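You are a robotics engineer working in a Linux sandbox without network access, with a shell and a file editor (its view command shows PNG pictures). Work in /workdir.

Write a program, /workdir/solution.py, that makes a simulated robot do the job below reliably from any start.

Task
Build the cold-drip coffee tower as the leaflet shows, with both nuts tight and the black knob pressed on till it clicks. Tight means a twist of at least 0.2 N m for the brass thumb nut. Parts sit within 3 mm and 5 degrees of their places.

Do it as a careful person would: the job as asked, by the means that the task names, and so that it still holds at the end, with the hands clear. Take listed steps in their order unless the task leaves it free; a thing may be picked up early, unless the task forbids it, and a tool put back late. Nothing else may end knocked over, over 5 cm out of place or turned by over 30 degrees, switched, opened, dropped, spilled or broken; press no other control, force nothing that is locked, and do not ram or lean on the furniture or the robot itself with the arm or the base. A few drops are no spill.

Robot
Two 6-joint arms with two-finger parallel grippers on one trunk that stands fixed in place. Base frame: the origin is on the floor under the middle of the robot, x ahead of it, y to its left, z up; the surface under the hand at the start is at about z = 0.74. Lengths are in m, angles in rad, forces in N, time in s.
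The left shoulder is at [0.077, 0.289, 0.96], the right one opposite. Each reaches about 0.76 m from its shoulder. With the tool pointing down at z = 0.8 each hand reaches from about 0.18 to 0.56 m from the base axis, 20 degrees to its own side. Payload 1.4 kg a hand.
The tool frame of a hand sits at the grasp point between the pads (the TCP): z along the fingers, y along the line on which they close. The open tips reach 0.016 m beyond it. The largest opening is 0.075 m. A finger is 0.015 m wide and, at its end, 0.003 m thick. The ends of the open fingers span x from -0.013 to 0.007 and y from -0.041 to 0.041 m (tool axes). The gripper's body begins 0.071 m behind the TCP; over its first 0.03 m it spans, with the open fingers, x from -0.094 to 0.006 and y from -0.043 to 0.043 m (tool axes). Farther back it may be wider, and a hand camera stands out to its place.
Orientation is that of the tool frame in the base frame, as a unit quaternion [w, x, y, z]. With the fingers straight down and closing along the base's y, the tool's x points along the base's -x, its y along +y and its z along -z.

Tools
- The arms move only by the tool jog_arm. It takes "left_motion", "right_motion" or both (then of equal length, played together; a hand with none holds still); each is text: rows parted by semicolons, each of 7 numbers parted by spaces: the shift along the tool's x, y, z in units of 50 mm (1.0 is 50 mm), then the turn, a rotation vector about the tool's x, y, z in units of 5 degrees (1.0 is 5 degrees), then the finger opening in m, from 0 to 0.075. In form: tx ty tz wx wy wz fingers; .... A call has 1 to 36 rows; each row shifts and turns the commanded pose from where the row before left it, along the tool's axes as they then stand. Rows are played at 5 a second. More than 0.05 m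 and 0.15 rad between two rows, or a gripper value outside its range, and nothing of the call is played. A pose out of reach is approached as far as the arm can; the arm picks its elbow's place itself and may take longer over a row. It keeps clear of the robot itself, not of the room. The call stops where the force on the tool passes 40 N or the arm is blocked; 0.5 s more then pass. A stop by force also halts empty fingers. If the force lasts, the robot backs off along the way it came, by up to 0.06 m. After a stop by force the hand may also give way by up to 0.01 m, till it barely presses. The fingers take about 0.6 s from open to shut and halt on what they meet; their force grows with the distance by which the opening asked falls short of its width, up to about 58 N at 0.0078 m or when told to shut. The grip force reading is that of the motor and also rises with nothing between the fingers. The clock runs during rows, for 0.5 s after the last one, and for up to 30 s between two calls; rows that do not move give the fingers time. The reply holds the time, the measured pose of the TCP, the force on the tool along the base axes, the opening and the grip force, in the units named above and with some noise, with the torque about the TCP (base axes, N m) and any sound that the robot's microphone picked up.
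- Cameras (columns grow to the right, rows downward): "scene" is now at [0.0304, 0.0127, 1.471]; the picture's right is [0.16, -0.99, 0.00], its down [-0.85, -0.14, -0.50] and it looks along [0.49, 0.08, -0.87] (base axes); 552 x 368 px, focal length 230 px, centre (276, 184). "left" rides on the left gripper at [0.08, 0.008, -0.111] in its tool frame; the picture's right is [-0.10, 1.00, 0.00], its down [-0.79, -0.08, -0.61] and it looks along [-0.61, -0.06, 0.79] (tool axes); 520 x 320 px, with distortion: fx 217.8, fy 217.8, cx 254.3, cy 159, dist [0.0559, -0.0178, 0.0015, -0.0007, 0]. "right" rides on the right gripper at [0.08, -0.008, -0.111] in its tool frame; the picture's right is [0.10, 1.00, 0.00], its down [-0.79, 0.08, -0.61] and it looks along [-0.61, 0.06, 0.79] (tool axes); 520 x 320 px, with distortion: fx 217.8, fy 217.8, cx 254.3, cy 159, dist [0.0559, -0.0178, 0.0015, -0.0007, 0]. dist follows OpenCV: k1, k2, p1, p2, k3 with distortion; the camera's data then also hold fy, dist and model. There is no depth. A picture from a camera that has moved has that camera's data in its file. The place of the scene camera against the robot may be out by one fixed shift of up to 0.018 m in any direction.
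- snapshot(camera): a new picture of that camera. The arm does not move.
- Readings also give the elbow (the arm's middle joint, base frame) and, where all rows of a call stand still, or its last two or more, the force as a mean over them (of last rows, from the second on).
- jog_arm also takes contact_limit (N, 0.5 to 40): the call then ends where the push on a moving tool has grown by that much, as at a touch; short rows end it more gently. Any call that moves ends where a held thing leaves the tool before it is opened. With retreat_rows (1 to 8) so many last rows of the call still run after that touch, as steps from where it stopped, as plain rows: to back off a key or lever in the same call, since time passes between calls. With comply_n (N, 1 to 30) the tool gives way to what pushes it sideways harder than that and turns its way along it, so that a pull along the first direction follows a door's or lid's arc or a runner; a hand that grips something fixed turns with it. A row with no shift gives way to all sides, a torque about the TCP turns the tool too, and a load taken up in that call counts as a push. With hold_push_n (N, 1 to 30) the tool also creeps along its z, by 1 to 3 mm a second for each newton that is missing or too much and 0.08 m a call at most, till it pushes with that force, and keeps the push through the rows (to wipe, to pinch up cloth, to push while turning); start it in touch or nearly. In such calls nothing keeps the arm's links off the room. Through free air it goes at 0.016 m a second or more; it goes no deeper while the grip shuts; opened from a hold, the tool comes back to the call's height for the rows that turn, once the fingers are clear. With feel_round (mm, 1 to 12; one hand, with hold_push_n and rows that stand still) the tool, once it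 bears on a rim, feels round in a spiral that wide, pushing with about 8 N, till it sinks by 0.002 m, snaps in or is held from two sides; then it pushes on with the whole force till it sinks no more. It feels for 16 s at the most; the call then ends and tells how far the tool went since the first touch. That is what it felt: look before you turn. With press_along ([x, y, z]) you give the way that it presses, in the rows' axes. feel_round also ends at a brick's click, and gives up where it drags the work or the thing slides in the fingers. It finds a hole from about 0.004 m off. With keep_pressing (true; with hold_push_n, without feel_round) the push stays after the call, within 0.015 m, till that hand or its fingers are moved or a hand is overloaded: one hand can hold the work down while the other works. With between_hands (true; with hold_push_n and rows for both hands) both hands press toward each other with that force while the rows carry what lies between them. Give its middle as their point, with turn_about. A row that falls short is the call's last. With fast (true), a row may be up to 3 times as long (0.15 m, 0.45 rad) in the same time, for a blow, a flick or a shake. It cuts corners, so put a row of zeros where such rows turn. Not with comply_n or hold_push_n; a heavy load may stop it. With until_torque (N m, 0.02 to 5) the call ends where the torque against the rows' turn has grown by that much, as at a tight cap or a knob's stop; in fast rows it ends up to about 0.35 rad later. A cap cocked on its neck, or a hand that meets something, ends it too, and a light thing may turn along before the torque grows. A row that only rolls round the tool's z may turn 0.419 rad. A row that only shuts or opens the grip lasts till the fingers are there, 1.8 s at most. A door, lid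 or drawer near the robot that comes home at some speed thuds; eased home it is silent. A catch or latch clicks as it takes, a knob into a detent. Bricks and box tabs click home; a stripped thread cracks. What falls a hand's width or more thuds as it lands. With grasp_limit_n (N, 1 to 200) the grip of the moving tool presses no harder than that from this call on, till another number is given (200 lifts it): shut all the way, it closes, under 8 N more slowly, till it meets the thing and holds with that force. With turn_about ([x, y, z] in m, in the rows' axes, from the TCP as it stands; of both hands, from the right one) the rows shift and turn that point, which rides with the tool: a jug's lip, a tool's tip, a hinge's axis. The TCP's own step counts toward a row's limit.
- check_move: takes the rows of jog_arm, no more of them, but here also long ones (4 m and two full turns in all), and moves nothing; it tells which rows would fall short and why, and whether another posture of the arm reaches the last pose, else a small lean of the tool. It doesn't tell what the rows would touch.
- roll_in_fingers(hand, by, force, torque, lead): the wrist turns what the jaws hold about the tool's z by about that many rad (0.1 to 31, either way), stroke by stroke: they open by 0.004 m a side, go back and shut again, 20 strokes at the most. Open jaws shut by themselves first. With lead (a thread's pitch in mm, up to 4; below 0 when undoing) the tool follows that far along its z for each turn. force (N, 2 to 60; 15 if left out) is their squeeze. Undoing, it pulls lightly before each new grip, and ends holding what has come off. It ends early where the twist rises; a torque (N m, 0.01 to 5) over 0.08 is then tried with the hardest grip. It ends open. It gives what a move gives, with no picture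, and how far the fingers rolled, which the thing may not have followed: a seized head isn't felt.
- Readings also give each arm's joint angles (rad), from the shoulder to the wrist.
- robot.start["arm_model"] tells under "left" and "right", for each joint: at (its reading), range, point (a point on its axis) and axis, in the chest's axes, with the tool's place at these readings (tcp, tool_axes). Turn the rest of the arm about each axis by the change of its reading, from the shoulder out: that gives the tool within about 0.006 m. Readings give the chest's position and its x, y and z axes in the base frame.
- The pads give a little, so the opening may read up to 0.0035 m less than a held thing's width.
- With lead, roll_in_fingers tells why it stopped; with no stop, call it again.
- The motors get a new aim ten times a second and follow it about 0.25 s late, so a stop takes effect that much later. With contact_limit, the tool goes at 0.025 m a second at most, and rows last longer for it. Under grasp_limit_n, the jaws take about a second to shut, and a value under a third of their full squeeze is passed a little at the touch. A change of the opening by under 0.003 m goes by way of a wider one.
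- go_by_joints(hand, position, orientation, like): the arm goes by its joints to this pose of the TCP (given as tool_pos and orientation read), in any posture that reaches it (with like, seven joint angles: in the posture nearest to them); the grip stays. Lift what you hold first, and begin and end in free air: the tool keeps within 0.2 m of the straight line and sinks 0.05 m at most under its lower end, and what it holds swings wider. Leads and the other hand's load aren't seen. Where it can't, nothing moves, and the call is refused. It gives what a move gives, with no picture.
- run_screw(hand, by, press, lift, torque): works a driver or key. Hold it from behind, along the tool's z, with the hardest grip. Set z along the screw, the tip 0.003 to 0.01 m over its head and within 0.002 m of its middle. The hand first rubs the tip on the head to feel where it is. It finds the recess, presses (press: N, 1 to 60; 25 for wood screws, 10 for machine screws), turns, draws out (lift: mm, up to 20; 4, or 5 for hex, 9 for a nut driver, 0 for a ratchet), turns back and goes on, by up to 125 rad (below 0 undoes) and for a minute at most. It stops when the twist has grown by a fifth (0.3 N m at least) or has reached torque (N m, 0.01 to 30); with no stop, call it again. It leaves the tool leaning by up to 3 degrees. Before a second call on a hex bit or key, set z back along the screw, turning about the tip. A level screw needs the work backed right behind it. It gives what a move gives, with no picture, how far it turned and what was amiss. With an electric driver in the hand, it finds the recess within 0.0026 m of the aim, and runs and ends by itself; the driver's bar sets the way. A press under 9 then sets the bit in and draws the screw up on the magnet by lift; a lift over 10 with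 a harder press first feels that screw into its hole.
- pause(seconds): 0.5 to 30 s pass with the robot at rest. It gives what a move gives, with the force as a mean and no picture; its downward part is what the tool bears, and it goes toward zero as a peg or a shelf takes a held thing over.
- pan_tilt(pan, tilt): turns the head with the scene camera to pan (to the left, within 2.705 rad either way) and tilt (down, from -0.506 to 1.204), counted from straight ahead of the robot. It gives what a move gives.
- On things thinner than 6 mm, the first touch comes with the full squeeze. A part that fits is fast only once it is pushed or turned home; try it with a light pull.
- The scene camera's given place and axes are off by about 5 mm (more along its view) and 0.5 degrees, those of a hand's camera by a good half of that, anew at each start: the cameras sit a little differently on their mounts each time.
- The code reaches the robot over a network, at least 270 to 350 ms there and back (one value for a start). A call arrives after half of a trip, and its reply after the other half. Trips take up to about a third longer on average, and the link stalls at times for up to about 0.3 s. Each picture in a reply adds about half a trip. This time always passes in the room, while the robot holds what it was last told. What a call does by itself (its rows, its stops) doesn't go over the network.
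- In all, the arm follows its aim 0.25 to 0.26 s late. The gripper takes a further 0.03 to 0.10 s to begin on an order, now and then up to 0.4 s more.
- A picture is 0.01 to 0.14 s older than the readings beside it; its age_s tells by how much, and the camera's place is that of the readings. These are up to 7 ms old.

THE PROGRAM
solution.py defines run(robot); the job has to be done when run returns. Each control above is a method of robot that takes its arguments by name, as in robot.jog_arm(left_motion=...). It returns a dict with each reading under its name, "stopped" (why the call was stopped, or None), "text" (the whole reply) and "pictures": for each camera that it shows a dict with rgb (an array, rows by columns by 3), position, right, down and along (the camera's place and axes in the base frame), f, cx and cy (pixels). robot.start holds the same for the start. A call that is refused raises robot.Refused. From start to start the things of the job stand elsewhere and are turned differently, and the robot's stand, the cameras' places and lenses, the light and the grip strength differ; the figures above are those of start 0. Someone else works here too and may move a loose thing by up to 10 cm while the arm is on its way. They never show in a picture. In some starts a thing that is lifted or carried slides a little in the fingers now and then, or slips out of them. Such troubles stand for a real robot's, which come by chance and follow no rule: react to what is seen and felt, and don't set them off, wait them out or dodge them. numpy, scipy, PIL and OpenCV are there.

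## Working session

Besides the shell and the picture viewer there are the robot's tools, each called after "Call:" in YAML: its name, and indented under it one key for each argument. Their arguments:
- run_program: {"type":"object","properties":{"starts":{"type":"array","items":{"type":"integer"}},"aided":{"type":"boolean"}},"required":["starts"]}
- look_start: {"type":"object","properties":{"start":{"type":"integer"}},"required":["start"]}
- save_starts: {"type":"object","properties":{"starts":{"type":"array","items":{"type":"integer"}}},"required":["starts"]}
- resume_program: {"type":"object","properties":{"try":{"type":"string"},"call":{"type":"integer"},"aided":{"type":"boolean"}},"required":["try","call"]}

Start 0 reads:
time: 0.0
left_tool_pos: [0.3128, 0.1195, 0.9674]
left_orientation: [0.004, 0.007, 1.0, 0.003]
left_wrist_force: [0.2, 0.0, -0.2]
left_torque: [-0.02, -0.01, 0.0]
left_opening: 0.0748
left_grasp_force: 0.0
left_joint angles: [0.552, 0.284, 0.0, 1.548, 1.302, 1.58, 0.539]
left_elbow: [0.1408, 0.2495, 1.2139]
right_tool_pos: [0.3047, -0.1295, 0.991]
right_orientation: [-0.004, -0.008, 1.0, 0.005]
right_wrist_force: [-1.7, 0.1, 0.1]
right_torque: [0.04, 0.0, -0.02]
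right_opening: 0.0748
right_grasp_force: 0.1
right_joint angles: [0.529, 0.246, 0.0, 1.504, 1.393, 1.557, 0.513]
right_elbow: [0.1335, -0.2557, 1.2162]
chest position: [0.0001, -0.0, 0.96]
chest axes: [[1.0, -0.0002, 0.0], [0.0002, 1.0, 0.0], [0.0, 0.0, 1.0]]
head pan, tilt: [0.164, 1.047]
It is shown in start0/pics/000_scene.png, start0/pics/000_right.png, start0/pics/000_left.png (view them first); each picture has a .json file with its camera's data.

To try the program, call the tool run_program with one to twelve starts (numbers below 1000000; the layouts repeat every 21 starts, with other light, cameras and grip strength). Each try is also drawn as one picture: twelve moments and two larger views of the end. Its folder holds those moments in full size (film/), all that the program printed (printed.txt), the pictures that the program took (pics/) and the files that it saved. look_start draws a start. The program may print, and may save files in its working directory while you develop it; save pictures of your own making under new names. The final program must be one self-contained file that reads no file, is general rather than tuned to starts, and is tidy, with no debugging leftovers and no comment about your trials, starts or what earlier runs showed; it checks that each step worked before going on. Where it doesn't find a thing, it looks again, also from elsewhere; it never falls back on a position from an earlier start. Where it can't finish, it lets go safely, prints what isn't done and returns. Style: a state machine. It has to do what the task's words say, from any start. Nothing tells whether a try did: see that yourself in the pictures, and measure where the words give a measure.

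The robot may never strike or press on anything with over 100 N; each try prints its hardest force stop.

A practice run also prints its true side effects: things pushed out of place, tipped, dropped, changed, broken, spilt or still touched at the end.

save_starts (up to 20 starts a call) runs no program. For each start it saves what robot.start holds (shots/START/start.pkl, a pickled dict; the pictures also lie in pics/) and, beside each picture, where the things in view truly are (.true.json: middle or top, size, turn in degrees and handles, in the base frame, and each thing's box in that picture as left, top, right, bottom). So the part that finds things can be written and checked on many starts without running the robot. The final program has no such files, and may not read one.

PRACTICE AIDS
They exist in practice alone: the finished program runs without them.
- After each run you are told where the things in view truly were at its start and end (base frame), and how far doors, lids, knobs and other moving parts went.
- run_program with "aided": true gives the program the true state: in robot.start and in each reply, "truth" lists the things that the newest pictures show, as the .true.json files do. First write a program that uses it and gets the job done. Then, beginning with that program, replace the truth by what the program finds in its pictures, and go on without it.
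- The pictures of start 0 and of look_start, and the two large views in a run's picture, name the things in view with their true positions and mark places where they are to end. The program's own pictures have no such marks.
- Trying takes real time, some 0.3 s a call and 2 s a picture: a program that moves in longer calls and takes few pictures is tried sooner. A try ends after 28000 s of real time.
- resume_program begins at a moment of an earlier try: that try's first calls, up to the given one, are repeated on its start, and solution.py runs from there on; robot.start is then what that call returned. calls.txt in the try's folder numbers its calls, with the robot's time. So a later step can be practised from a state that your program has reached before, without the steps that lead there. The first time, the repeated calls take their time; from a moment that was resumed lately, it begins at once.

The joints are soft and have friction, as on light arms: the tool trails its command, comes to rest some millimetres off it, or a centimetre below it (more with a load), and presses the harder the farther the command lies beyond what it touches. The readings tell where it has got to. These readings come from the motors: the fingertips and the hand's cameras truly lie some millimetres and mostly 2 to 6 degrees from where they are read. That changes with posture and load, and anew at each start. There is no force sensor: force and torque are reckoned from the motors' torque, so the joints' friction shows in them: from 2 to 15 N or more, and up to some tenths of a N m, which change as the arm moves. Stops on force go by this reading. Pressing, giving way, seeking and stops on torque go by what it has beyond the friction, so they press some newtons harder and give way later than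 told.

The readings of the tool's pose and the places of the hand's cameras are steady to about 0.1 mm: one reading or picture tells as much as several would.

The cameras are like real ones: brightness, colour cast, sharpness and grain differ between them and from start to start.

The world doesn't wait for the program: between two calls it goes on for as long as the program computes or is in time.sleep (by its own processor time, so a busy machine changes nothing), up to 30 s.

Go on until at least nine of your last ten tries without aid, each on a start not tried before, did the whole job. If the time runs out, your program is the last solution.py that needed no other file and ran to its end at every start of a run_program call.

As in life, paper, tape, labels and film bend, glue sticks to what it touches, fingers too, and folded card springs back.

```bash
cd /workdir && ls -laR . | head -50 && cat start0/pics/*.json | head -200; nproc; free -g; python3 -c "import cv2, scipy, numpy; print(cv2.__version__, scipy.__version__, numpy.__version__)"; pip list 2>/dev/null
```

```text
.:
total 16
drwxr-xr-x  4 agent agent 4096 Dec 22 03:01 .
drwxr-xr-x 22 root  root  4096 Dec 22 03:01 ..
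drwxr-xr-x  2 agent agent 4096 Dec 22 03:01 pics
drwxr-xr-x  3 agent agent 4096 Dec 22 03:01 start0

./pics:
total 8
drwxr-xr-x 2 agent agent 4096 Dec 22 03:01 .
drwxr-xr-x 4 agent agent 4096 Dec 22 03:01 ..

./start0:
total 12
drwxr-xr-x 3 agent agent 4096 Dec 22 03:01 .
drwxr-xr-x 4 agent agent 4096 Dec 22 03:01 ..
drwxr-xr-x 2 agent agent 4096 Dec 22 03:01 pics

./start0/pics:
total 756
drwxr-xr-x 2 agent agent   4096 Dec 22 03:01 .
drwxr-xr-x 3 agent agent   4096 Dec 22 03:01 ..
-rw-r--r-- 1 agent agent    278 Jan  1  1970 000_left.json
-rw-r--r-- 1 agent agent 222521 Jan  1  1970 000_left.png
-rw-r--r-- 1 agent agent    275 Jan  1  1970 000_right.json
-rw-r--r-- 1 agent agent 232734 Jan  1  1970 000_right.png
-rw-r--r-- 1 agent agent    197 Jan  1  1970 000_scene.json
-rw-r--r-- 1 agent agent 294854 Jan  1  1970 000_scene.png
{"position": [0.2328, 0.1279, 1.0776], "right": [0.1101, 0.9939, 0.0061], "down": [0.7803, -0.0902, 0.6189], "along": [0.6157, -0.0634, -0.7854], "f": 217.8, "cx": 254.3, "cy": 159.0, "fy": 217.8, "dist": [0.0559, -0.0178, 0.0015, -0.0007, 0], "model": "radial", "age_s": 0.086}{"position": [0.2266, -0.14, 1.1038], "right": [-0.1137, 0.9935, 0.0124], "down": [0.7915, 0.083, 0.6056], "along": [0.6005, 0.0787, -0.7957], "f": 217.8, "cx": 254.3, "cy": 159.0, "fy": 217.8, "dist": [0.0559, -0.0178, 0.0015, -0.0007, 0], "model": "radial", "age_s": 0.099}{"position": [0.0304, 0.0127, 1.471], "right": [0.1634, -0.9866, 0.0], "down": [-0.8543, -0.1415, -0.5002], "along": [0.4935, 0.0818, -0.8659], "f": 229.9, "cx": 276.0, "cy": 184.0, "age_s": 0.078}2
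               total        used        free      shared  buff/cache   available
Mem:               3           0           3           0           0           3
Swap:              0           0           0
4.12.0 1.16.1 2.3.5
```

View /workdir/start0/pics/000_scene.png

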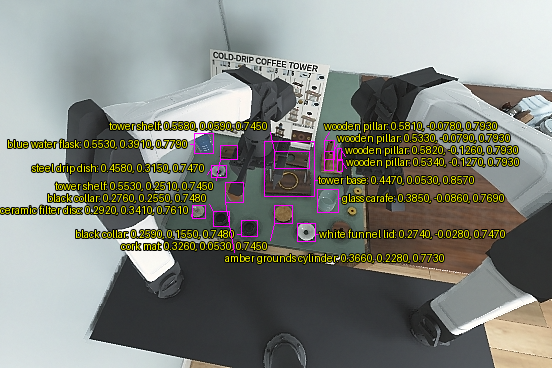

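View /workdir/start0/pics/000_left.png

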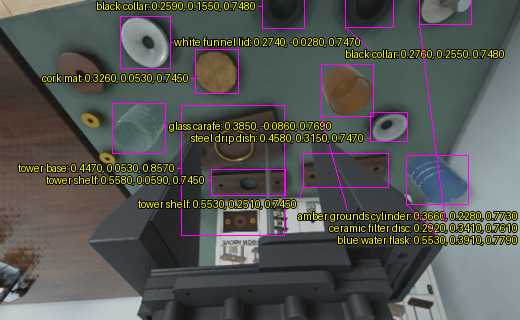

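View /workdir/start0/pics/000_right.png

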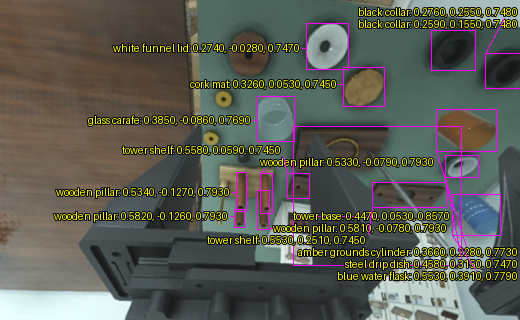

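Call:
save_starts:
  starts: [0,1,2,3,4,5,6,7,8,9,10,11,12,13,14,15,16,17,18,19]

```text
shots/0: start.pkl, pics/000_scene.true.json, pics/000_right.true.json, pics/000_left.true.json
shots/1: start.pkl, pics/000_scene.true.json, pics/000_right.true.json, pics/000_left.true.json
shots/2: start.pkl, pics/000_scene.true.json, pics/000_right.true.json, pics/000_left.true.json
shots/3: start.pkl, pics/000_scene.true.json, pics/000_right.true.json, pics/000_left.true.json
shots/4: start.pkl, pics/000_scene.true.json, pics/000_right.true.json, pics/000_left.true.json
shots/5: start.pkl, pics/000_scene.true.json, pics/000_right.true.json, pics/000_left.true.json
shots/6: start.pkl, pics/000_scene.true.json, pics/000_right.true.json, pics/000_left.true.json
shots/7: start.pkl, pics/000_scene.true.json, pics/000_right.true.json, pics/000_left.true.json
shots/8: start.pkl, pics/000_scene.true.json, pics/000_right.true.json, pics/000_left.true.json
shots/9: start.pkl, pics/000_scene.true.json, pics/000_right.true.json, pics/000_left.true.json
shots/10: start.pkl, pics/000_scene.true.json, pics/000_right.true.json, pics/000_left.true.json
shots/11: start.pkl, pics/000_scene.true.json, pics/000_right.true.json, pics/000_left.true.json
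shots/12: start.pkl, pics/000_scene.true.json, pics/000_right.true.json, pics/000_left.true.json
shots/13: start.pkl, pics/000_scene.true.json, pics/000_right.true.json, pics/000_left.true.json
shots/14: start.pkl, pics/000_scene.true.json, pics/000_right.true.json, pics/000_left.true.json
shots/15: start.pkl, pics/000_scene.true.json, pics/000_right.true.json, pics/000_left.true.json
shots/16: start.pkl, pics/000_scene.true.json, pics/000_right.true.json, pics/000_left.true.json
shots/17: start.pkl, pics/000_scene.true.json, pics/000_right.true.json, pics/000_left.true.json
shots/18: start.pkl, pics/000_scene.true.json, pics/000_right.true.json, pics/000_left.true.json
shots/19: start.pkl, pics/000_scene.true.json, pics/000_right.true.json, pics/000_left.true.json
```

Call:
look_start:
  start: 1

```text
time: 0.0
left_tool_pos: [0.3022, 0.1408, 0.9688]
left_orientation: [0.0, 0.004, 1.0, -0.007]
left_wrist_force: [0.6, 0.3, 0.6]
left_torque: [0.0, 0.04, -0.03]
left_opening: 0.0748
left_grasp_force: 0.1
left_joint angles: [0.503, 0.206, 0.0, 1.642, 1.286, 1.559, 0.494]
left_elbow: [0.1269, 0.2668, 1.217]
right_tool_pos: [0.3131, -0.1128, 0.9679]
right_orientation: [0.002, -0.009, 1.0, 0.0]
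right_wrist_force: [0.1, -0.5, -0.6]
right_torque: [0.01, -0.01, 0.01]
right_opening: 0.075
right_grasp_force: 0.0
right_joint angles: [0.565, 0.302, 0.0, 1.524, 1.314, 1.573, 0.548]
right_elbow: [0.1421, -0.2448, 1.2104]
chest position: [-0.0, 0.0001, 0.9599]
chest axes: [[1.0, -0.0002, 0.0], [0.0002, 1.0, 0.0], [0.0, 0.0, 1.0]]
head pan, tilt: [0.3, 1.121]
pictures: runs/002_start1/pics/000_scene.png, runs/002_start1/pics/000_right.png, runs/002_start1/pics/000_left.png
```

```bash
cd /workdir && ls -R shots/0 runs; cat shots/0/pics/000_scene.true.json; echo; cat shots/0/pics/000_right.true.json; echo; python3 -c "
import pickle
s=pickle.load(open('shots/0/start.pkl','rb'))
for k,v in s.items():
    if k!='pictures': print(k,':',v)
for k,v in s['pictures'].items():
    print(k,{a:(b if a!='rgb' else b.shape) for a,b in v.items()})
"
```

```text
runs:
002_start1

runs/002_start1:
pics

runs/002_start1/pics:
000_left.json
000_left.png
000_right.json
000_right.png
000_scene.json
000_scene.png

shots/0:
pics
start.pkl

shots/0/pics:
000_left.json
000_left.png
000_left.true.json
000_right.json
000_right.png
000_right.true.json
000_scene.json
000_scene.png
000_scene.true.json
{"time_s": 0.0, "things": [{"name": "tower base", "centre": [0.447, 0.053, 0.857], "size": [0.164, 0.096, 0.234], "yaw": -84.0, "tilt": 0, "foot_top_z": [0.74, 0.974], "box": [264, 141, 314, 196]}, {"name": "cork mat", "centre": [0.326, 0.053, 0.745], "size": [0.06, 0.06, 0.01], "yaw": 98.0, "tilt": 0, "foot_top_z": [0.74, 0.75], "box": [274, 205, 292, 223]}, {"name": "glass carafe", "centre": [0.385, -0.086, 0.769], "size": [0.058, 0.058, 0.058], "yaw": 160.0, "tilt": 0, "foot_top_z": [0.74, 0.798], "box": [317, 189, 338, 212]}, {"name": "white funnel lid", "centre": [0.274, -0.028, 0.747], "size": [0.058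, 0.058, 0.015], "yaw": -94.0, "tilt": 0, "foot_top_z": [0.74, 0.755], "box": [297, 223, 315, 241]}, {"name": "wooden pillar", "centre": [0.533, -0.079, 0.793], "size": [0.018, 0.018, 0.09], "yaw": -89.0, "tilt": 0, "foot_top_z": [0.748, 0.838], "box": [324, 151, 333, 170]}, {"name": "wooden pillar", "centre": [0.534, -0.127, 0.793], "size": [0.018, 0.018, 0.09], "yaw": -89.0, "tilt": 0, "foot_top_z": [0.748, 0.838], "box": [337, 159, 342, 171]}, {"name": "wooden pillar", "centre": [0.581, -0.078, 0.793], "size": [0.018, 0.018, 0.09], "yaw": -89.0, "tilt": 0, "foot_top_z": [0.748, 0.838], "box": [324, 140, 334, 159]}, {"name": "wooden pillar", "centre": [0.582, -0.126, 0.793], "size": [0.018, 0.018, 0.09], "yaw": -89.0, "tilt": 0, "foot_top_z": [0.748, 0.838], "box": [337, 148, 341, 160]}, {"name": "tower shelf", "centre": [0.558, 0.059, 0.745], "size": [0.152, 0.058, 0.01], "yaw": -94.0, "tilt": 0, "foot_top_z": [0.74, 0.75], "box": [274, 151, 309, 168]}, {"name": "black collar", "centre": [0.259, 0.155, 0.748], "size": [0.05, 0.05, 0.016], "yaw": -44.0, "tilt": 0, "foot_top_z": [0.74, 0.756], "box": [241, 220, 257, 236]}, {"name": "tower shelf", "centre": [0.553, 0.251, 0.745], "size": [0.152, 0.058, 0.01], "yaw": -89.0, "tilt": 0, "foot_top_z": [0.74, 0.75], "box": [220, 145, 237, 159]}, {"name": "black collar", "centre": [0.276, 0.255, 0.748], "size": [0.05, 0.05, 0.016], "yaw": -110.0, "tilt": 0, "foot_top_z": [0.74, 0.756], "box": [213, 211, 229, 226]}, {"name": "amber grounds cylinder", "centre": [0.366, 0.228, 0.773], "size": [0.052, 0.052, 0.066], "yaw": 26.0, "tilt": 0, "foot_top_z": [0.74, 0.806], "box": [225, 182, 243, 202]}, {"name": "ceramic filter disc", "centre": [0.292, 0.341, 0.761], "size": [0.043, 0.043, 0.043], "yaw": 8.0, "tilt": 0, "foot_top_z": [0.74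, 0.783], "box": [192, 205, 205, 218]}, {"name": "steel drip dish", "centre": [0.458, 0.315, 0.747], "size": [0.052, 0.052, 0.014], "yaw": 67.0, "tilt": 0, "foot_top_z": [0.74, 0.754], "box": [211, 165, 226, 177]}, {"name": "blue water flask", "centre": [0.553, 0.391, 0.779], "size": [0.058, 0.058, 0.078], "yaw": 3.0, "tilt": 0, "foot_top_z": [0.74, 0.818], "box": [194, 133, 213, 153]}]}
{"time_s": 0.0, "things": [{"name": "tower base", "centre": [0.447, 0.053, 0.857], "size": [0.164, 0.096, 0.234], "yaw": -84.0, "tilt": 0, "foot_top_z": [0.74, 0.974], "box": [293, 126, 461, 265]}, {"name": "cork mat", "centre": [0.326, 0.053, 0.745], "size": [0.06, 0.06, 0.01], "yaw": 98.0, "tilt": 0, "foot_top_z": [0.74, 0.75], "box": [343, 67, 384, 106]}, {"name": "glass carafe", "centre": [0.385, -0.086, 0.769], "size": [0.058, 0.058, 0.058], "yaw": 160.0, "tilt": 0, "foot_top_z": [0.74, 0.798], "box": [257, 96, 294, 141]}, {"name": "white funnel lid", "centre": [0.274, -0.028, 0.747], "size": [0.058, 0.058, 0.015], "yaw": -94.0, "tilt": 0, "foot_top_z": [0.74, 0.755], "box": [306, 23, 348, 69]}, {"name": "wooden pillar", "centre": [0.533, -0.079, 0.793], "size": [0.018, 0.018, 0.09], "yaw": -89.0, "tilt": 0, "foot_top_z": [0.748, 0.838], "box": [260, 173, 272, 213]}, {"name": "wooden pillar", "centre": [0.534, -0.127, 0.793], "size": [0.018, 0.018, 0.09], "yaw": -89.0, "tilt": 0, "foot_top_z": [0.748, 0.838], "box": [236, 172, 246, 211]}, {"name": "wooden pillar", "centre": [0.581, -0.078, 0.793], "size": [0.018, 0.018, 0.09], "yaw": -89.0, "tilt": 0, "foot_top_z": [0.748, 0.838], "box": [257, 190, 269, 229]}, {"name": "wooden pillar", "centre": [0.582, -0.126, 0.793], "size": [0.018, 0.018, 0.09], "yaw": -89.0, "tilt": 0, "foot_top_z": [0.748, 0.838], "box": [234, 209, 244, 227]},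 {"name": "tower shelf", "centre": [0.558, 0.059, 0.745], "size": [0.152, 0.058, 0.01], "yaw": -94.0, "tilt": 0, "foot_top_z": [0.74, 0.75], "box": [287, 173, 309, 198]}, {"name": "black collar", "centre": [0.259, 0.155, 0.748], "size": [0.05, 0.05, 0.016], "yaw": -44.0, "tilt": 0, "foot_top_z": [0.74, 0.756], "box": [431, 30, 475, 70]}, {"name": "tower shelf", "centre": [0.553, 0.251, 0.745], "size": [0.152, 0.058, 0.01], "yaw": -89.0, "tilt": 0, "foot_top_z": [0.74, 0.75], "box": [372, 182, 446, 207]}, {"name": "black collar", "centre": [0.276, 0.255, 0.748], "size": [0.05, 0.05, 0.016], "yaw": -110.0, "tilt": 0, "foot_top_z": [0.74, 0.756], "box": [485, 53, 523, 88]}, {"name": "amber grounds cylinder", "centre": [0.366, 0.228, 0.773], "size": [0.052, 0.052, 0.066], "yaw": 26.0, "tilt": 0, "foot_top_z": [0.74, 0.806], "box": [436, 109, 496, 151]}, {"name": "ceramic filter disc", "centre": [0.292, 0.341, 0.761], "size": [0.043, 0.043, 0.043], "yaw": 8.0, "tilt": 0, "foot_top_z": [0.74, 0.783]}, {"name": "steel drip dish", "centre": [0.458, 0.315, 0.747], "size": [0.052, 0.052, 0.014], "yaw": 67.0, "tilt": 0, "foot_top_z": [0.74, 0.754], "box": [445, 155, 478, 177]}, {"name": "blue water flask", "centre": [0.553, 0.391, 0.779], "size": [0.058, 0.058, 0.078], "yaw": 3.0, "tilt": 0, "foot_top_z": [0.74, 0.818], "box": [452, 194, 500, 235]}]}
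stopped : None
text : time: 0.0
left_tool_pos: [0.3128, 0.1195, 0.9674]
left_orientation: [0.004, 0.007, 1.0, 0.003]
left_wrist_force: [0.2, 0.0, -0.2]
left_torque: [-0.02, -0.01, 0.0]
left_opening: 0.0748
left_grasp_force: 0.0
left_joint angles: [0.552, 0.284, 0.0, 1.548, 1.302, 1.58, 0.539]
left_elbow: [0.1408, 0.2495, 1.2139]
right_tool_pos: [0.3047, -0.1295, 0.991]
right_orientation: [-0.004, -0.008, 1.0, 0.005]
right_wrist_force: [-1.7, 0.1, 0.1]
right_torque: [0.04, 0.0, -0.02]
right_opening: 0.0748
right_grasp_force: 0.1
right_joint angles: [0.529, 0.246, 0.0, 1.504, 1.393, 1.557, 0.513]
right_elbow: [0.1335, -0.2557, 1.2162]
chest position: [0.0001, -0.0, 0.96]
chest axes: [[1.0, -0.0002, 0.0], [0.0002, 1.0, 0.0], [0.0, 0.0, 1.0]]
head pan, tilt: [0.164, 1.047]
time : 0.0
left_tool_pos : [0.3128, 0.1195, 0.9674]
left_orientation : [0.004, 0.007, 1.0, 0.003]
left_wrist_force : [0.2, 0.0, -0.2]
left_torque : [-0.02, -0.01, 0.0]
left_opening : 0.0748
left_grasp_force : 0.0
left_joint angles : [0.552, 0.284, 0.0, 1.548, 1.302, 1.58, 0.539]
left_elbow : [0.1408, 0.2495, 1.2139]
right_tool_pos : [0.3047, -0.1295, 0.991]
right_orientation : [-0.004, -0.008, 1.0, 0.005]
right_wrist_force : [-1.7, 0.1, 0.1]
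right_torque : [0.04, 0.0, -0.02]
right_opening : 0.0748
right_grasp_force : 0.1
right_joint angles : [0.529, 0.246, 0.0, 1.504, 1.393, 1.557, 0.513]
right_elbow : [0.1335, -0.2557, 1.2162]
chest position : [0.0001, -0.0, 0.96]
chest axes : [[1.0, -0.0002, 0.0], [0.0002, 1.0, 0.0], [0.0, 0.0, 1.0]]
head pan, tilt : [0.164, 1.047]
arm_model : {'left': {'at': [0.55222, 0.28431, 0.0, 1.54863, 1.30289, 1.5797, 0.53913], 'range': [[-2.58309, 3.01942], [-1.53589, 2.05949], [0.0, 0.0], [0.03491, 3.05433], [-1.53589, 1.53589], [0.03491, 3.10669], [-2.05949, 2.05949]], 'point': [[0.06, 0.3, -0.0409], [0.077, 0.2895, 0.0], [0.077, 0.2895, 0.0], [0.1401, 0.2506, 0.2534], [0.3548, 0.1184, 0.2479], [0.3888, 0.0974, 0.1741], [0.3555, 0.1183, 0.1386]], 'axis': [[0.0, 0.0, -1.0], [0.5245, 0.8514, 0.0], [0.0, 0.0, 0.0], [0.5245, 0.8514, 0.0], [0.5245, 0.8514, 0.0], [0.8514, -0.5245, 0.0058], [-0.0096, -0.0046, 0.9999]], 'slides': [False, False, False, False, False, False, False], 'tcp': [0.3127, 0.1195, 0.0072], 'tool_axes': [[-0.9999, 0.0131, -0.0096], [0.0131, 0.9999, 0.0047], [0.0096, 0.0046, -0.9999]]}, 'right': {'at': [0.52814, 0.24679, 0.0, 1.50517, 1.3919, 1.55701, 0.5126], 'range': [[-2.58309, 3.01942], [-1.53589, 2.05949], [0.0, 0.0], [0.03491, 3.05433], [-1.53589, 1.53589], [0.03491, 3.10669], [-2.05949, 2.05949]], 'point': [[0.06, -0.3, -0.0409], [0.0773, -0.2899, 0.0], [0.0773, -0.2899, 0.0], [0.133, -0.2574, 0.256], [0.3505, -0.1305, 0.2709], [0.3844, -0.1107, 0.1968], [0.35, -0.1302, 0.1616]], 'axis': [[0.0, 0.0, 1.0], [-0.504, 0.8637, 0.0], [0.0, 0.0, 0.0], [-0.504, 0.8637, 0.0], [-0.504, 0.8637, 0.0], [-0.8637, -0.504, 0.0023], [-0.0089, 0.0108, -0.9999]], 'slides': [False, False, False, False, False, False, False], 'tcp': [0.3048, -0.1295, 0.031], 'tool_axes': [[-0.9998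, -0.0156, 0.0088], [-0.0155, 0.9998, 0.0109], [-0.0089, 0.0108, -0.9999]]}}
scene {'position': array([0.0304, 0.0127, 1.471 ]), 'right': array([ 0.1634, -0.9866,  0.    ]), 'down': array([-0.8543, -0.1415, -0.5002]), 'along': array([ 0.4935,  0.0818, -0.8659]), 'f': 229.9, 'cx': 276.0, 'cy': 184.0, 'age_s': 0.078, 'rgb': (368, 552, 3)}
right {'position': array([ 0.2266, -0.14  ,  1.1038]), 'right': array([-0.1137,  0.9935,  0.0124]), 'down': array([0.7915, 0.083 , 0.6056]), 'along': array([ 0.6005,  0.0787, -0.7957]), 'f': 217.8, 'cx': 254.3, 'cy': 159.0, 'fy': 217.8, 'dist': array([ 0.0559, -0.0178,  0.0015, -0.0007,  0.    ]), 'model': 'radial', 'age_s': 0.099, 'rgb': (320, 520, 3)}
left {'position': array([0.2328, 0.1279, 1.0776]), 'right': array([0.1101, 0.9939, 0.0061]), 'down': array([ 0.7803, -0.0902,  0.6189]), 'along': array([ 0.6157, -0.0634, -0.7854]), 'f': 217.8, 'cx': 254.3, 'cy': 159.0, 'fy': 217.8, 'dist': array([ 0.0559, -0.0178,  0.0015, -0.0007,  0.    ]), 'model': 'radial', 'age_s': 0.086, 'rgb': (320, 520, 3)}
```

```bash
cd /workdir && mkdir -p tmp && python3 -c "
import cv2
im=cv2.imread('shots/0/pics/000_scene.png')
c=im[40:280,170:400]
cv2.imwrite('tmp/a.png',cv2.resize(c,None,fx=5,fy=5,interpolation=cv2.INTER_CUBIC))
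im=cv2.imread('shots/0/pics/000_left.png')
cv2.imwrite('tmp/b.png',cv2.resize(im,None,fx=3,fy=3,interpolation=cv2.INTER_CUBIC))
im=cv2.imread('shots/0/pics/000_right.png')
cv2.imwrite('tmp/c.png',cv2.resize(im,None,fx=3,fy=3,interpolation=cv2.INTER_CUBIC))
"
```

```text
(no output)
```

View /workdir/tmp/a.png

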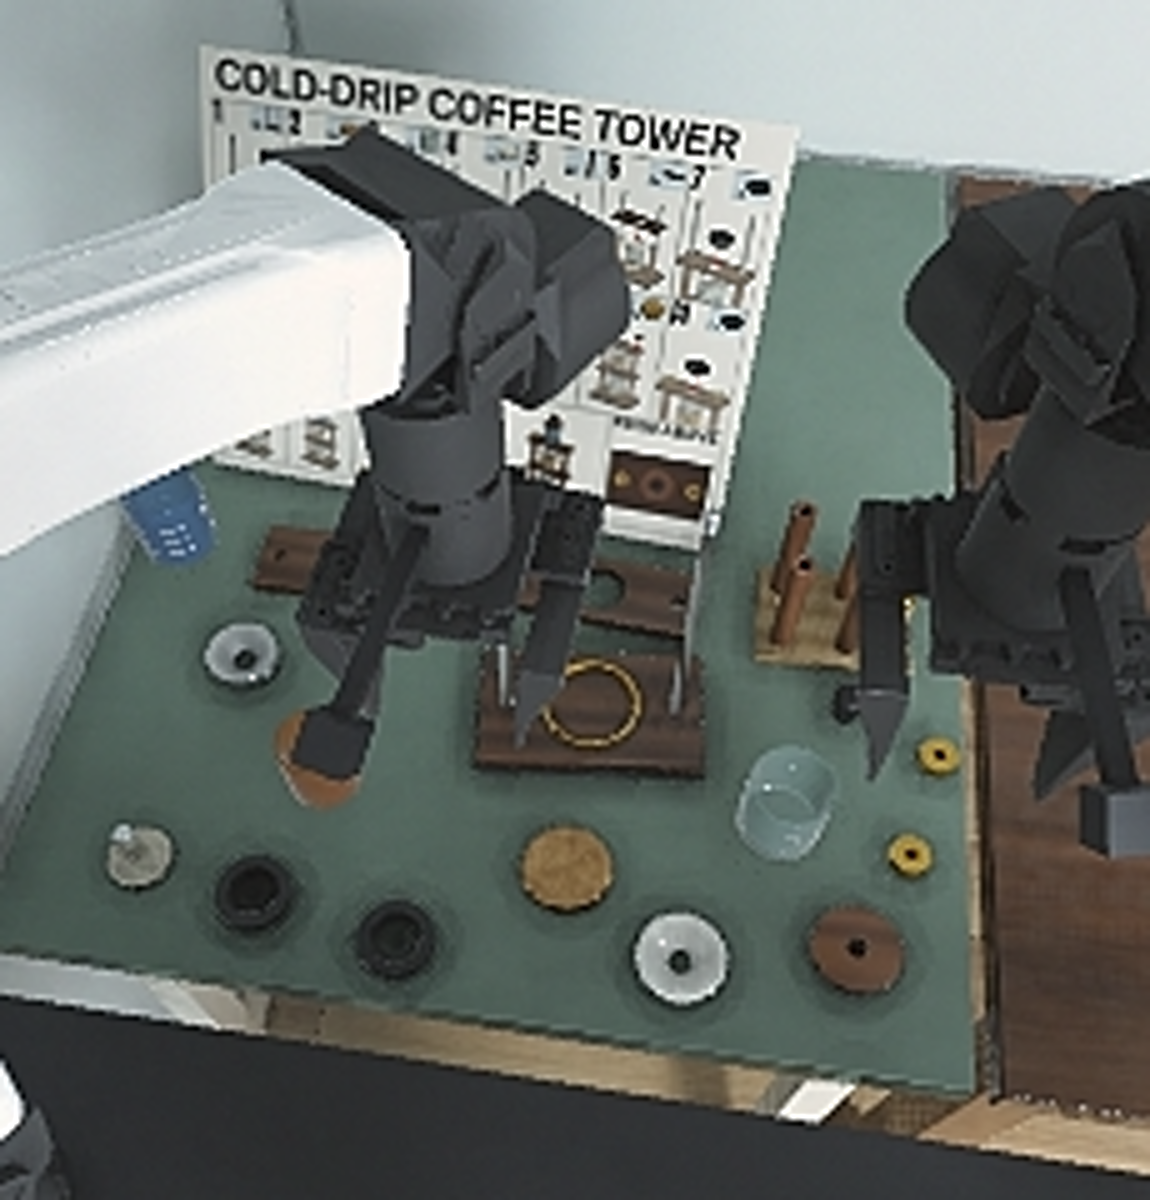

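View /workdir/tmp/b.png

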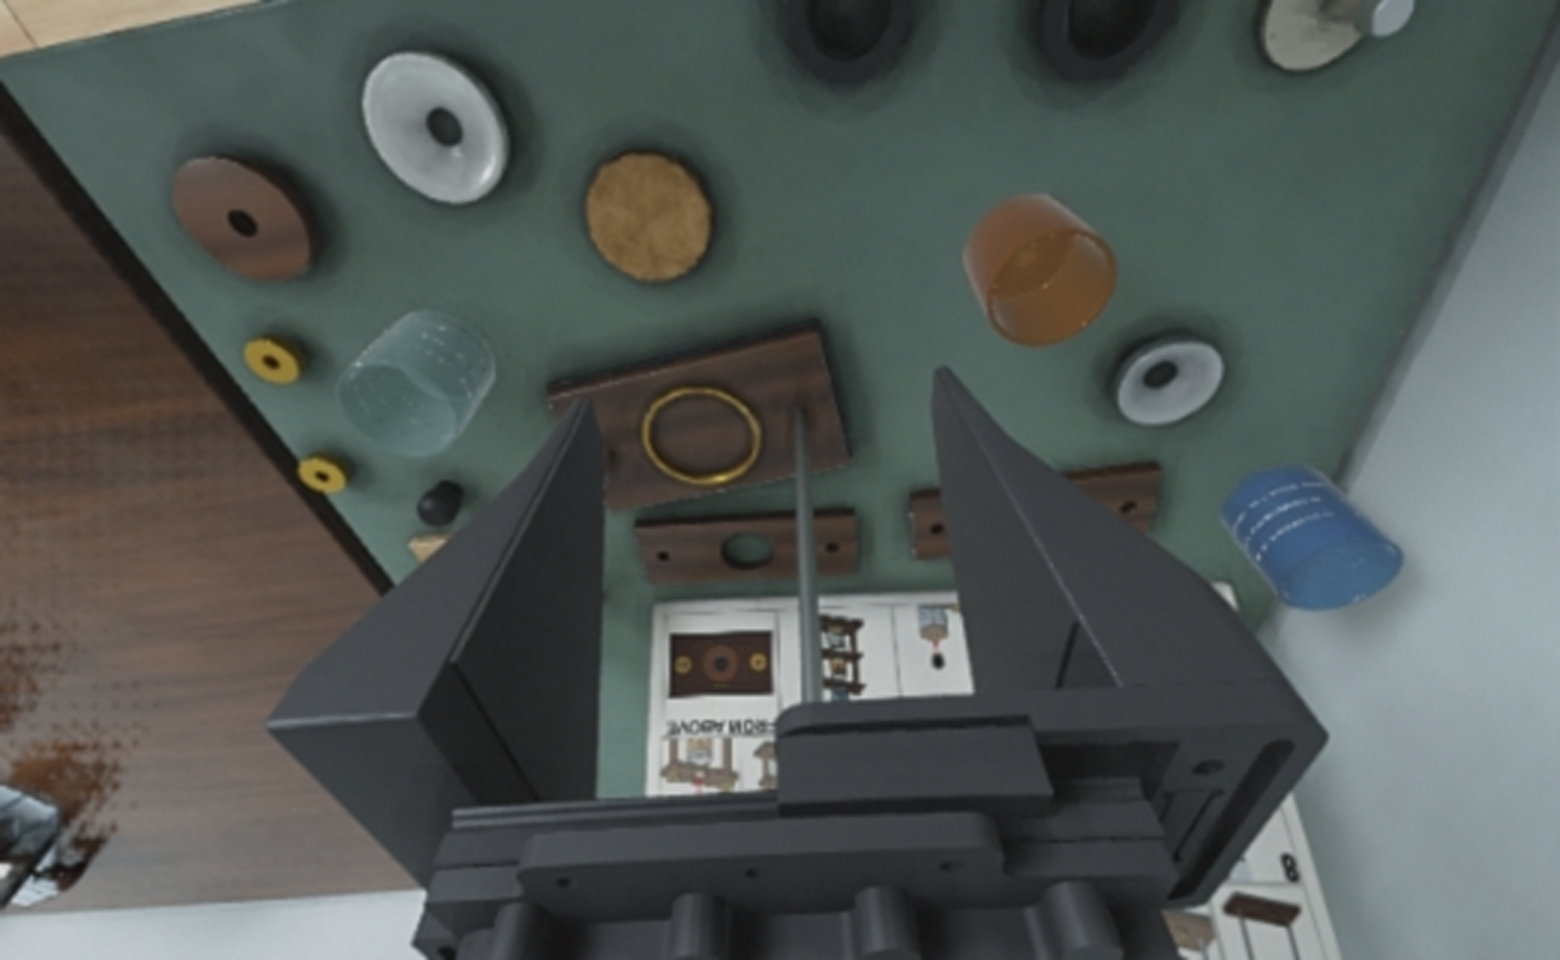

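View /workdir/tmp/c.png

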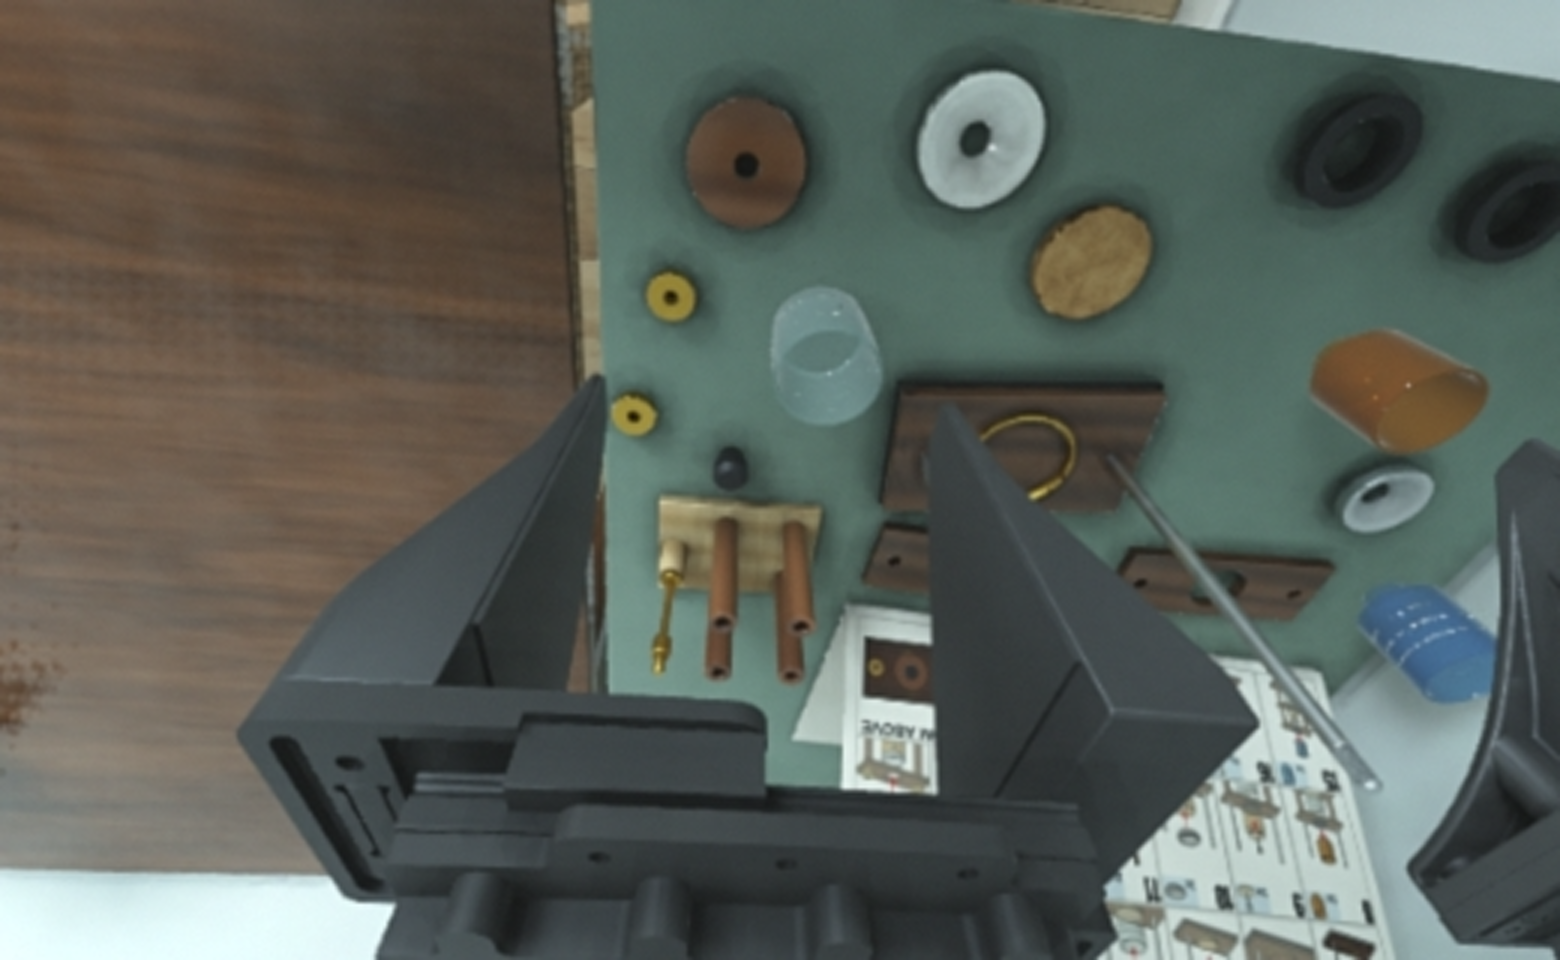

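```bash
cd /workdir && python3 -c "
import cv2, numpy as np
ims=[]
for s in range(20):
    im=cv2.imread(f'shots/{s}/pics/000_scene.png')
    im=im[20:300,130:430].copy()
    cv2.putText(im,str(s),(5,20),0,0.7,(0,0,255),2)
    ims.append(im)
g=np.vstack([np.hstack(ims[i*5:i*5+5]) for i in range(4)])
cv2.imwrite('tmp/a.png',g)
"
python3 -c "
import json
for s in range(20):
    d={}
    for c in ['scene','left','right']:
        for t in json.load(open(f'/workdir/shots/{s}/pics/000_{c}.true.json'))['things']:
            d[(t['name'],tuple(t['centre']))]=t
    if s<3:
      for k,t in d.items(): print(s,t['name'],t['centre'],t['size'],t['yaw'],t['foot_top_z'], {a:b for a,b in t.items() if a not in ('name','centre','size','yaw','foot_top_z','box','tilt')})
    else:
      print(s,len(d),[ (t['centre'],t['yaw']) for t in d.values() if t['name']=='tower base'], sorted(set(t['name'] for t in d.values())))
"
```

```text
0 tower base [0.447, 0.053, 0.857] [0.164, 0.096, 0.234] -84.0 [0.74, 0.974] {}
0 cork mat [0.326, 0.053, 0.745] [0.06, 0.06, 0.01] 98.0 [0.74, 0.75] {}
0 glass carafe [0.385, -0.086, 0.769] [0.058, 0.058, 0.058] 160.0 [0.74, 0.798] {}
0 white funnel lid [0.274, -0.028, 0.747] [0.058, 0.058, 0.015] -94.0 [0.74, 0.755] {}
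0 wooden pillar [0.533, -0.079, 0.793] [0.018, 0.018, 0.09] -89.0 [0.748, 0.838] {}
0 wooden pillar [0.534, -0.127, 0.793] [0.018, 0.018, 0.09] -89.0 [0.748, 0.838] {}
0 wooden pillar [0.581, -0.078, 0.793] [0.018, 0.018, 0.09] -89.0 [0.748, 0.838] {}
0 wooden pillar [0.582, -0.126, 0.793] [0.018, 0.018, 0.09] -89.0 [0.748, 0.838] {}
0 tower shelf [0.558, 0.059, 0.745] [0.152, 0.058, 0.01] -94.0 [0.74, 0.75] {}
0 black collar [0.259, 0.155, 0.748] [0.05, 0.05, 0.016] -44.0 [0.74, 0.756] {}
0 tower shelf [0.553, 0.251, 0.745] [0.152, 0.058, 0.01] -89.0 [0.74, 0.75] {}
0 black collar [0.276, 0.255, 0.748] [0.05, 0.05, 0.016] -110.0 [0.74, 0.756] {}
0 amber grounds cylinder [0.366, 0.228, 0.773] [0.052, 0.052, 0.066] 26.0 [0.74, 0.806] {}
0 ceramic filter disc [0.292, 0.341, 0.761] [0.043, 0.043, 0.043] 8.0 [0.74, 0.783] {}
0 steel drip dish [0.458, 0.315, 0.747] [0.052, 0.052, 0.014] 67.0 [0.74, 0.754] {}
0 blue water flask [0.553, 0.391, 0.779] [0.058, 0.058, 0.078] 3.0 [0.74, 0.818] {}
1 tower base [0.366, 0.067, 0.857] [0.164, 0.096, 0.234] -101.0 [0.74, 0.974] {}
1 cork mat [0.235, 0.088, 0.745] [0.06, 0.06, 0.01] -81.0 [0.74, 0.75] {}
1 glass carafe [0.354, -0.156, 0.769] [0.058, 0.058, 0.058] -77.0 [0.74, 0.798] {}
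1 white funnel lid [0.238, -0.046, 0.747] [0.058, 0.058, 0.015] -79.0 [0.74, 0.755] {}
1 wooden pillar [0.489, -0.069, 0.793] [0.018, 0.018, 0.09] -81.0 [0.748, 0.838] {}
1 wooden pillar [0.496, -0.117, 0.793] [0.018, 0.018, 0.09] -81.0 [0.748, 0.838] {}
1 wooden pillar [0.536, -0.062, 0.793] [0.018, 0.018, 0.09] -81.0 [0.748, 0.838] {}
1 wooden pillar [0.544, -0.109, 0.793] [0.018, 0.018, 0.09] -81.0 [0.748, 0.838] {}
1 tower shelf [0.483, 0.073, 0.745] [0.152, 0.058, 0.01] -94.0 [0.74, 0.75] {}
1 black collar [0.25, 0.182, 0.748] [0.05, 0.05, 0.016] 81.0 [0.74, 0.756] {}
1 tower shelf [0.502, 0.266, 0.745] [0.152, 0.058, 0.01] -73.0 [0.74, 0.75] {}
1 black collar [0.215, 0.28, 0.748] [0.05, 0.05, 0.016] 39.0 [0.74, 0.756] {}
1 amber grounds cylinder [0.373, 0.257, 0.773] [0.052, 0.052, 0.066] -168.0 [0.74, 0.806] {}
1 ceramic filter disc [0.294, 0.251, 0.761] [0.043, 0.043, 0.043] 180.0 [0.74, 0.783] {}
1 steel drip dish [0.223, 0.376, 0.747] [0.052, 0.052, 0.014] -90.0 [0.74, 0.754] {}
1 blue water flask [0.394, 0.372, 0.779] [0.058, 0.058, 0.078] -97.0 [0.74, 0.818] {}
2 tower base [0.382, 0.078, 0.857] [0.164, 0.096, 0.234] -95.0 [0.74, 0.974] {}
2 cork mat [0.272, 0.096, 0.745] [0.06, 0.06, 0.01] -72.0 [0.74, 0.75] {}
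2 glass carafe [0.384, -0.104, 0.769] [0.058, 0.058, 0.058] -91.0 [0.74, 0.798] {}
2 white funnel lid [0.269, -0.02, 0.747] [0.058, 0.058, 0.015] -88.0 [0.74, 0.755] {}
2 wooden pillar [0.478, -0.097, 0.793] [0.018, 0.018, 0.09] -71.0 [0.748, 0.838] {}
2 wooden pillar [0.494, -0.143, 0.793] [0.018, 0.018, 0.09] -71.0 [0.748, 0.838] {}
2 wooden pillar [0.523, -0.082, 0.793] [0.018, 0.018, 0.09] -71.0 [0.748, 0.838] {}
2 wooden pillar [0.539, -0.127, 0.793] [0.018, 0.018, 0.09] -71.0 [0.748, 0.838] {}
2 tower shelf [0.528, 0.055, 0.745] [0.152, 0.058, 0.01] -78.0 [0.74, 0.75] {}
2 black collar [0.216, 0.179, 0.748] [0.05, 0.05, 0.016] -96.0 [0.74, 0.756] {}
2 tower shelf [0.508, 0.244, 0.745] [0.152, 0.058, 0.01] -70.0 [0.74, 0.75] {}
2 black collar [0.215, 0.248, 0.748] [0.05, 0.05, 0.016] -93.0 [0.74, 0.756] {}
2 amber grounds cylinder [0.348, 0.275, 0.773] [0.052, 0.052, 0.066] 58.0 [0.74, 0.806] {}
2 ceramic filter disc [0.466, 0.387, 0.761] [0.043, 0.043, 0.043] -107.0 [0.74, 0.783] {}
2 steel drip dish [0.217, 0.336, 0.747] [0.052, 0.052, 0.014] 90.0 [0.74, 0.754] {}
2 blue water flask [0.291, 0.384, 0.779] [0.058, 0.058, 0.078] -92.0 [0.74, 0.818] {}
3 16 [([0.438, 0.087, 0.857], -88.0)] ['amber grounds cylinder', 'black collar', 'blue water flask', 'ceramic filter disc', 'cork mat', 'glass carafe', 'steel drip dish', 'tower base', 'tower shelf', 'white funnel lid', 'wooden pillar']
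4 16 [([0.446, 0.099, 0.857], -86.0)] ['amber grounds cylinder', 'black collar', 'blue water flask', 'ceramic filter disc', 'cork mat', 'glass carafe', 'steel drip dish', 'tower base', 'tower shelf', 'white funnel lid', 'wooden pillar']
5 16 [([0.433, 0.097, 0.857], -90.0)] ['amber grounds cylinder', 'black collar', 'blue water flask', 'ceramic filter disc', 'cork mat', 'glass carafe', 'steel drip dish', 'tower base', 'tower shelf', 'white funnel lid', 'wooden pillar']
6 16 [([0.479, 0.146, 0.857], -92.0)] ['amber grounds cylinder', 'black collar', 'blue water flask', 'ceramic filter disc', 'cork mat', 'glass carafe', 'steel drip dish', 'tower base', 'tower shelf', 'white funnel lid', 'wooden pillar']
7 16 [([0.435, 0.132, 0.857], -93.0)] ['amber grounds cylinder', 'black collar', 'blue water flask', 'ceramic filter disc', 'cork mat', 'glass carafe', 'steel drip dish', 'tower base', 'tower shelf', 'white funnel lid', 'wooden pillar']
8 16 [([0.44, 0.178, 0.857], -82.0)] ['amber grounds cylinder', 'black collar', 'blue water flask', 'ceramic filter disc', 'cork mat', 'glass carafe', 'steel drip dish', 'tower base', 'tower shelf', 'white funnel lid', 'wooden pillar']
9 16 [([0.426, 0.095, 0.857], -89.0)] ['amber grounds cylinder', 'black collar', 'blue water flask', 'ceramic filter disc', 'cork mat', 'glass carafe', 'steel drip dish', 'tower base', 'tower shelf', 'white funnel lid', 'wooden pillar']
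10 16 [([0.409, 0.093, 0.857], 85.0)] ['amber grounds cylinder', 'black collar', 'blue water flask', 'ceramic filter disc', 'cork mat', 'glass carafe', 'steel drip dish', 'tower base', 'tower shelf', 'white funnel lid', 'wooden pillar']
11 16 [([0.365, 0.087, 0.857], -83.0)] ['amber grounds cylinder', 'black collar', 'blue water flask', 'ceramic filter disc', 'cork mat', 'glass carafe', 'steel drip dish', 'tower base', 'tower shelf', 'white funnel lid', 'wooden pillar']
12 16 [([0.452, 0.099, 0.857], -91.0)] ['amber grounds cylinder', 'black collar', 'blue water flask', 'ceramic filter disc', 'cork mat', 'glass carafe', 'steel drip dish', 'tower base', 'tower shelf', 'white funnel lid', 'wooden pillar']
13 16 [([0.485, 0.14, 0.857], -90.0)] ['amber grounds cylinder', 'black collar', 'blue water flask', 'ceramic filter disc', 'cork mat', 'glass carafe', 'steel drip dish', 'tower base', 'tower shelf', 'white funnel lid', 'wooden pillar']
14 16 [([0.45, 0.08, 0.857], -91.0)] ['amber grounds cylinder', 'black collar', 'blue water flask', 'ceramic filter disc', 'cork mat', 'glass carafe', 'steel drip dish', 'tower base', 'tower shelf', 'white funnel lid', 'wooden pillar']
15 16 [([0.447, 0.131, 0.857], -91.0)] ['amber grounds cylinder', 'black collar', 'blue water flask', 'ceramic filter disc', 'cork mat', 'glass carafe', 'steel drip dish', 'tower base', 'tower shelf', 'white funnel lid', 'wooden pillar']
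16 16 [([0.437, 0.148, 0.857], -85.0)] ['amber grounds cylinder', 'black collar', 'blue water flask', 'ceramic filter disc', 'cork mat', 'glass carafe', 'steel drip dish', 'tower base', 'tower shelf', 'white funnel lid', 'wooden pillar']
17 16 [([0.445, 0.205, 0.857], -94.0)] ['amber grounds cylinder', 'black collar', 'blue water flask', 'ceramic filter disc', 'cork mat', 'glass carafe', 'steel drip dish', 'tower base', 'tower shelf', 'white funnel lid', 'wooden pillar']
18 16 [([0.475, 0.111, 0.857], 180.0)] ['amber grounds cylinder', 'black collar', 'blue water flask', 'ceramic filter disc', 'cork mat', 'glass carafe', 'steel drip dish', 'tower base', 'tower shelf', 'white funnel lid', 'wooden pillar']
19 16 [([0.485, 0.14, 0.857], -90.0)] ['amber grounds cylinder', 'black collar', 'blue water flask', 'ceramic filter disc', 'cork mat', 'glass carafe', 'steel drip dish', 'tower base', 'tower shelf', 'white funnel lid', 'wooden pillar']
```

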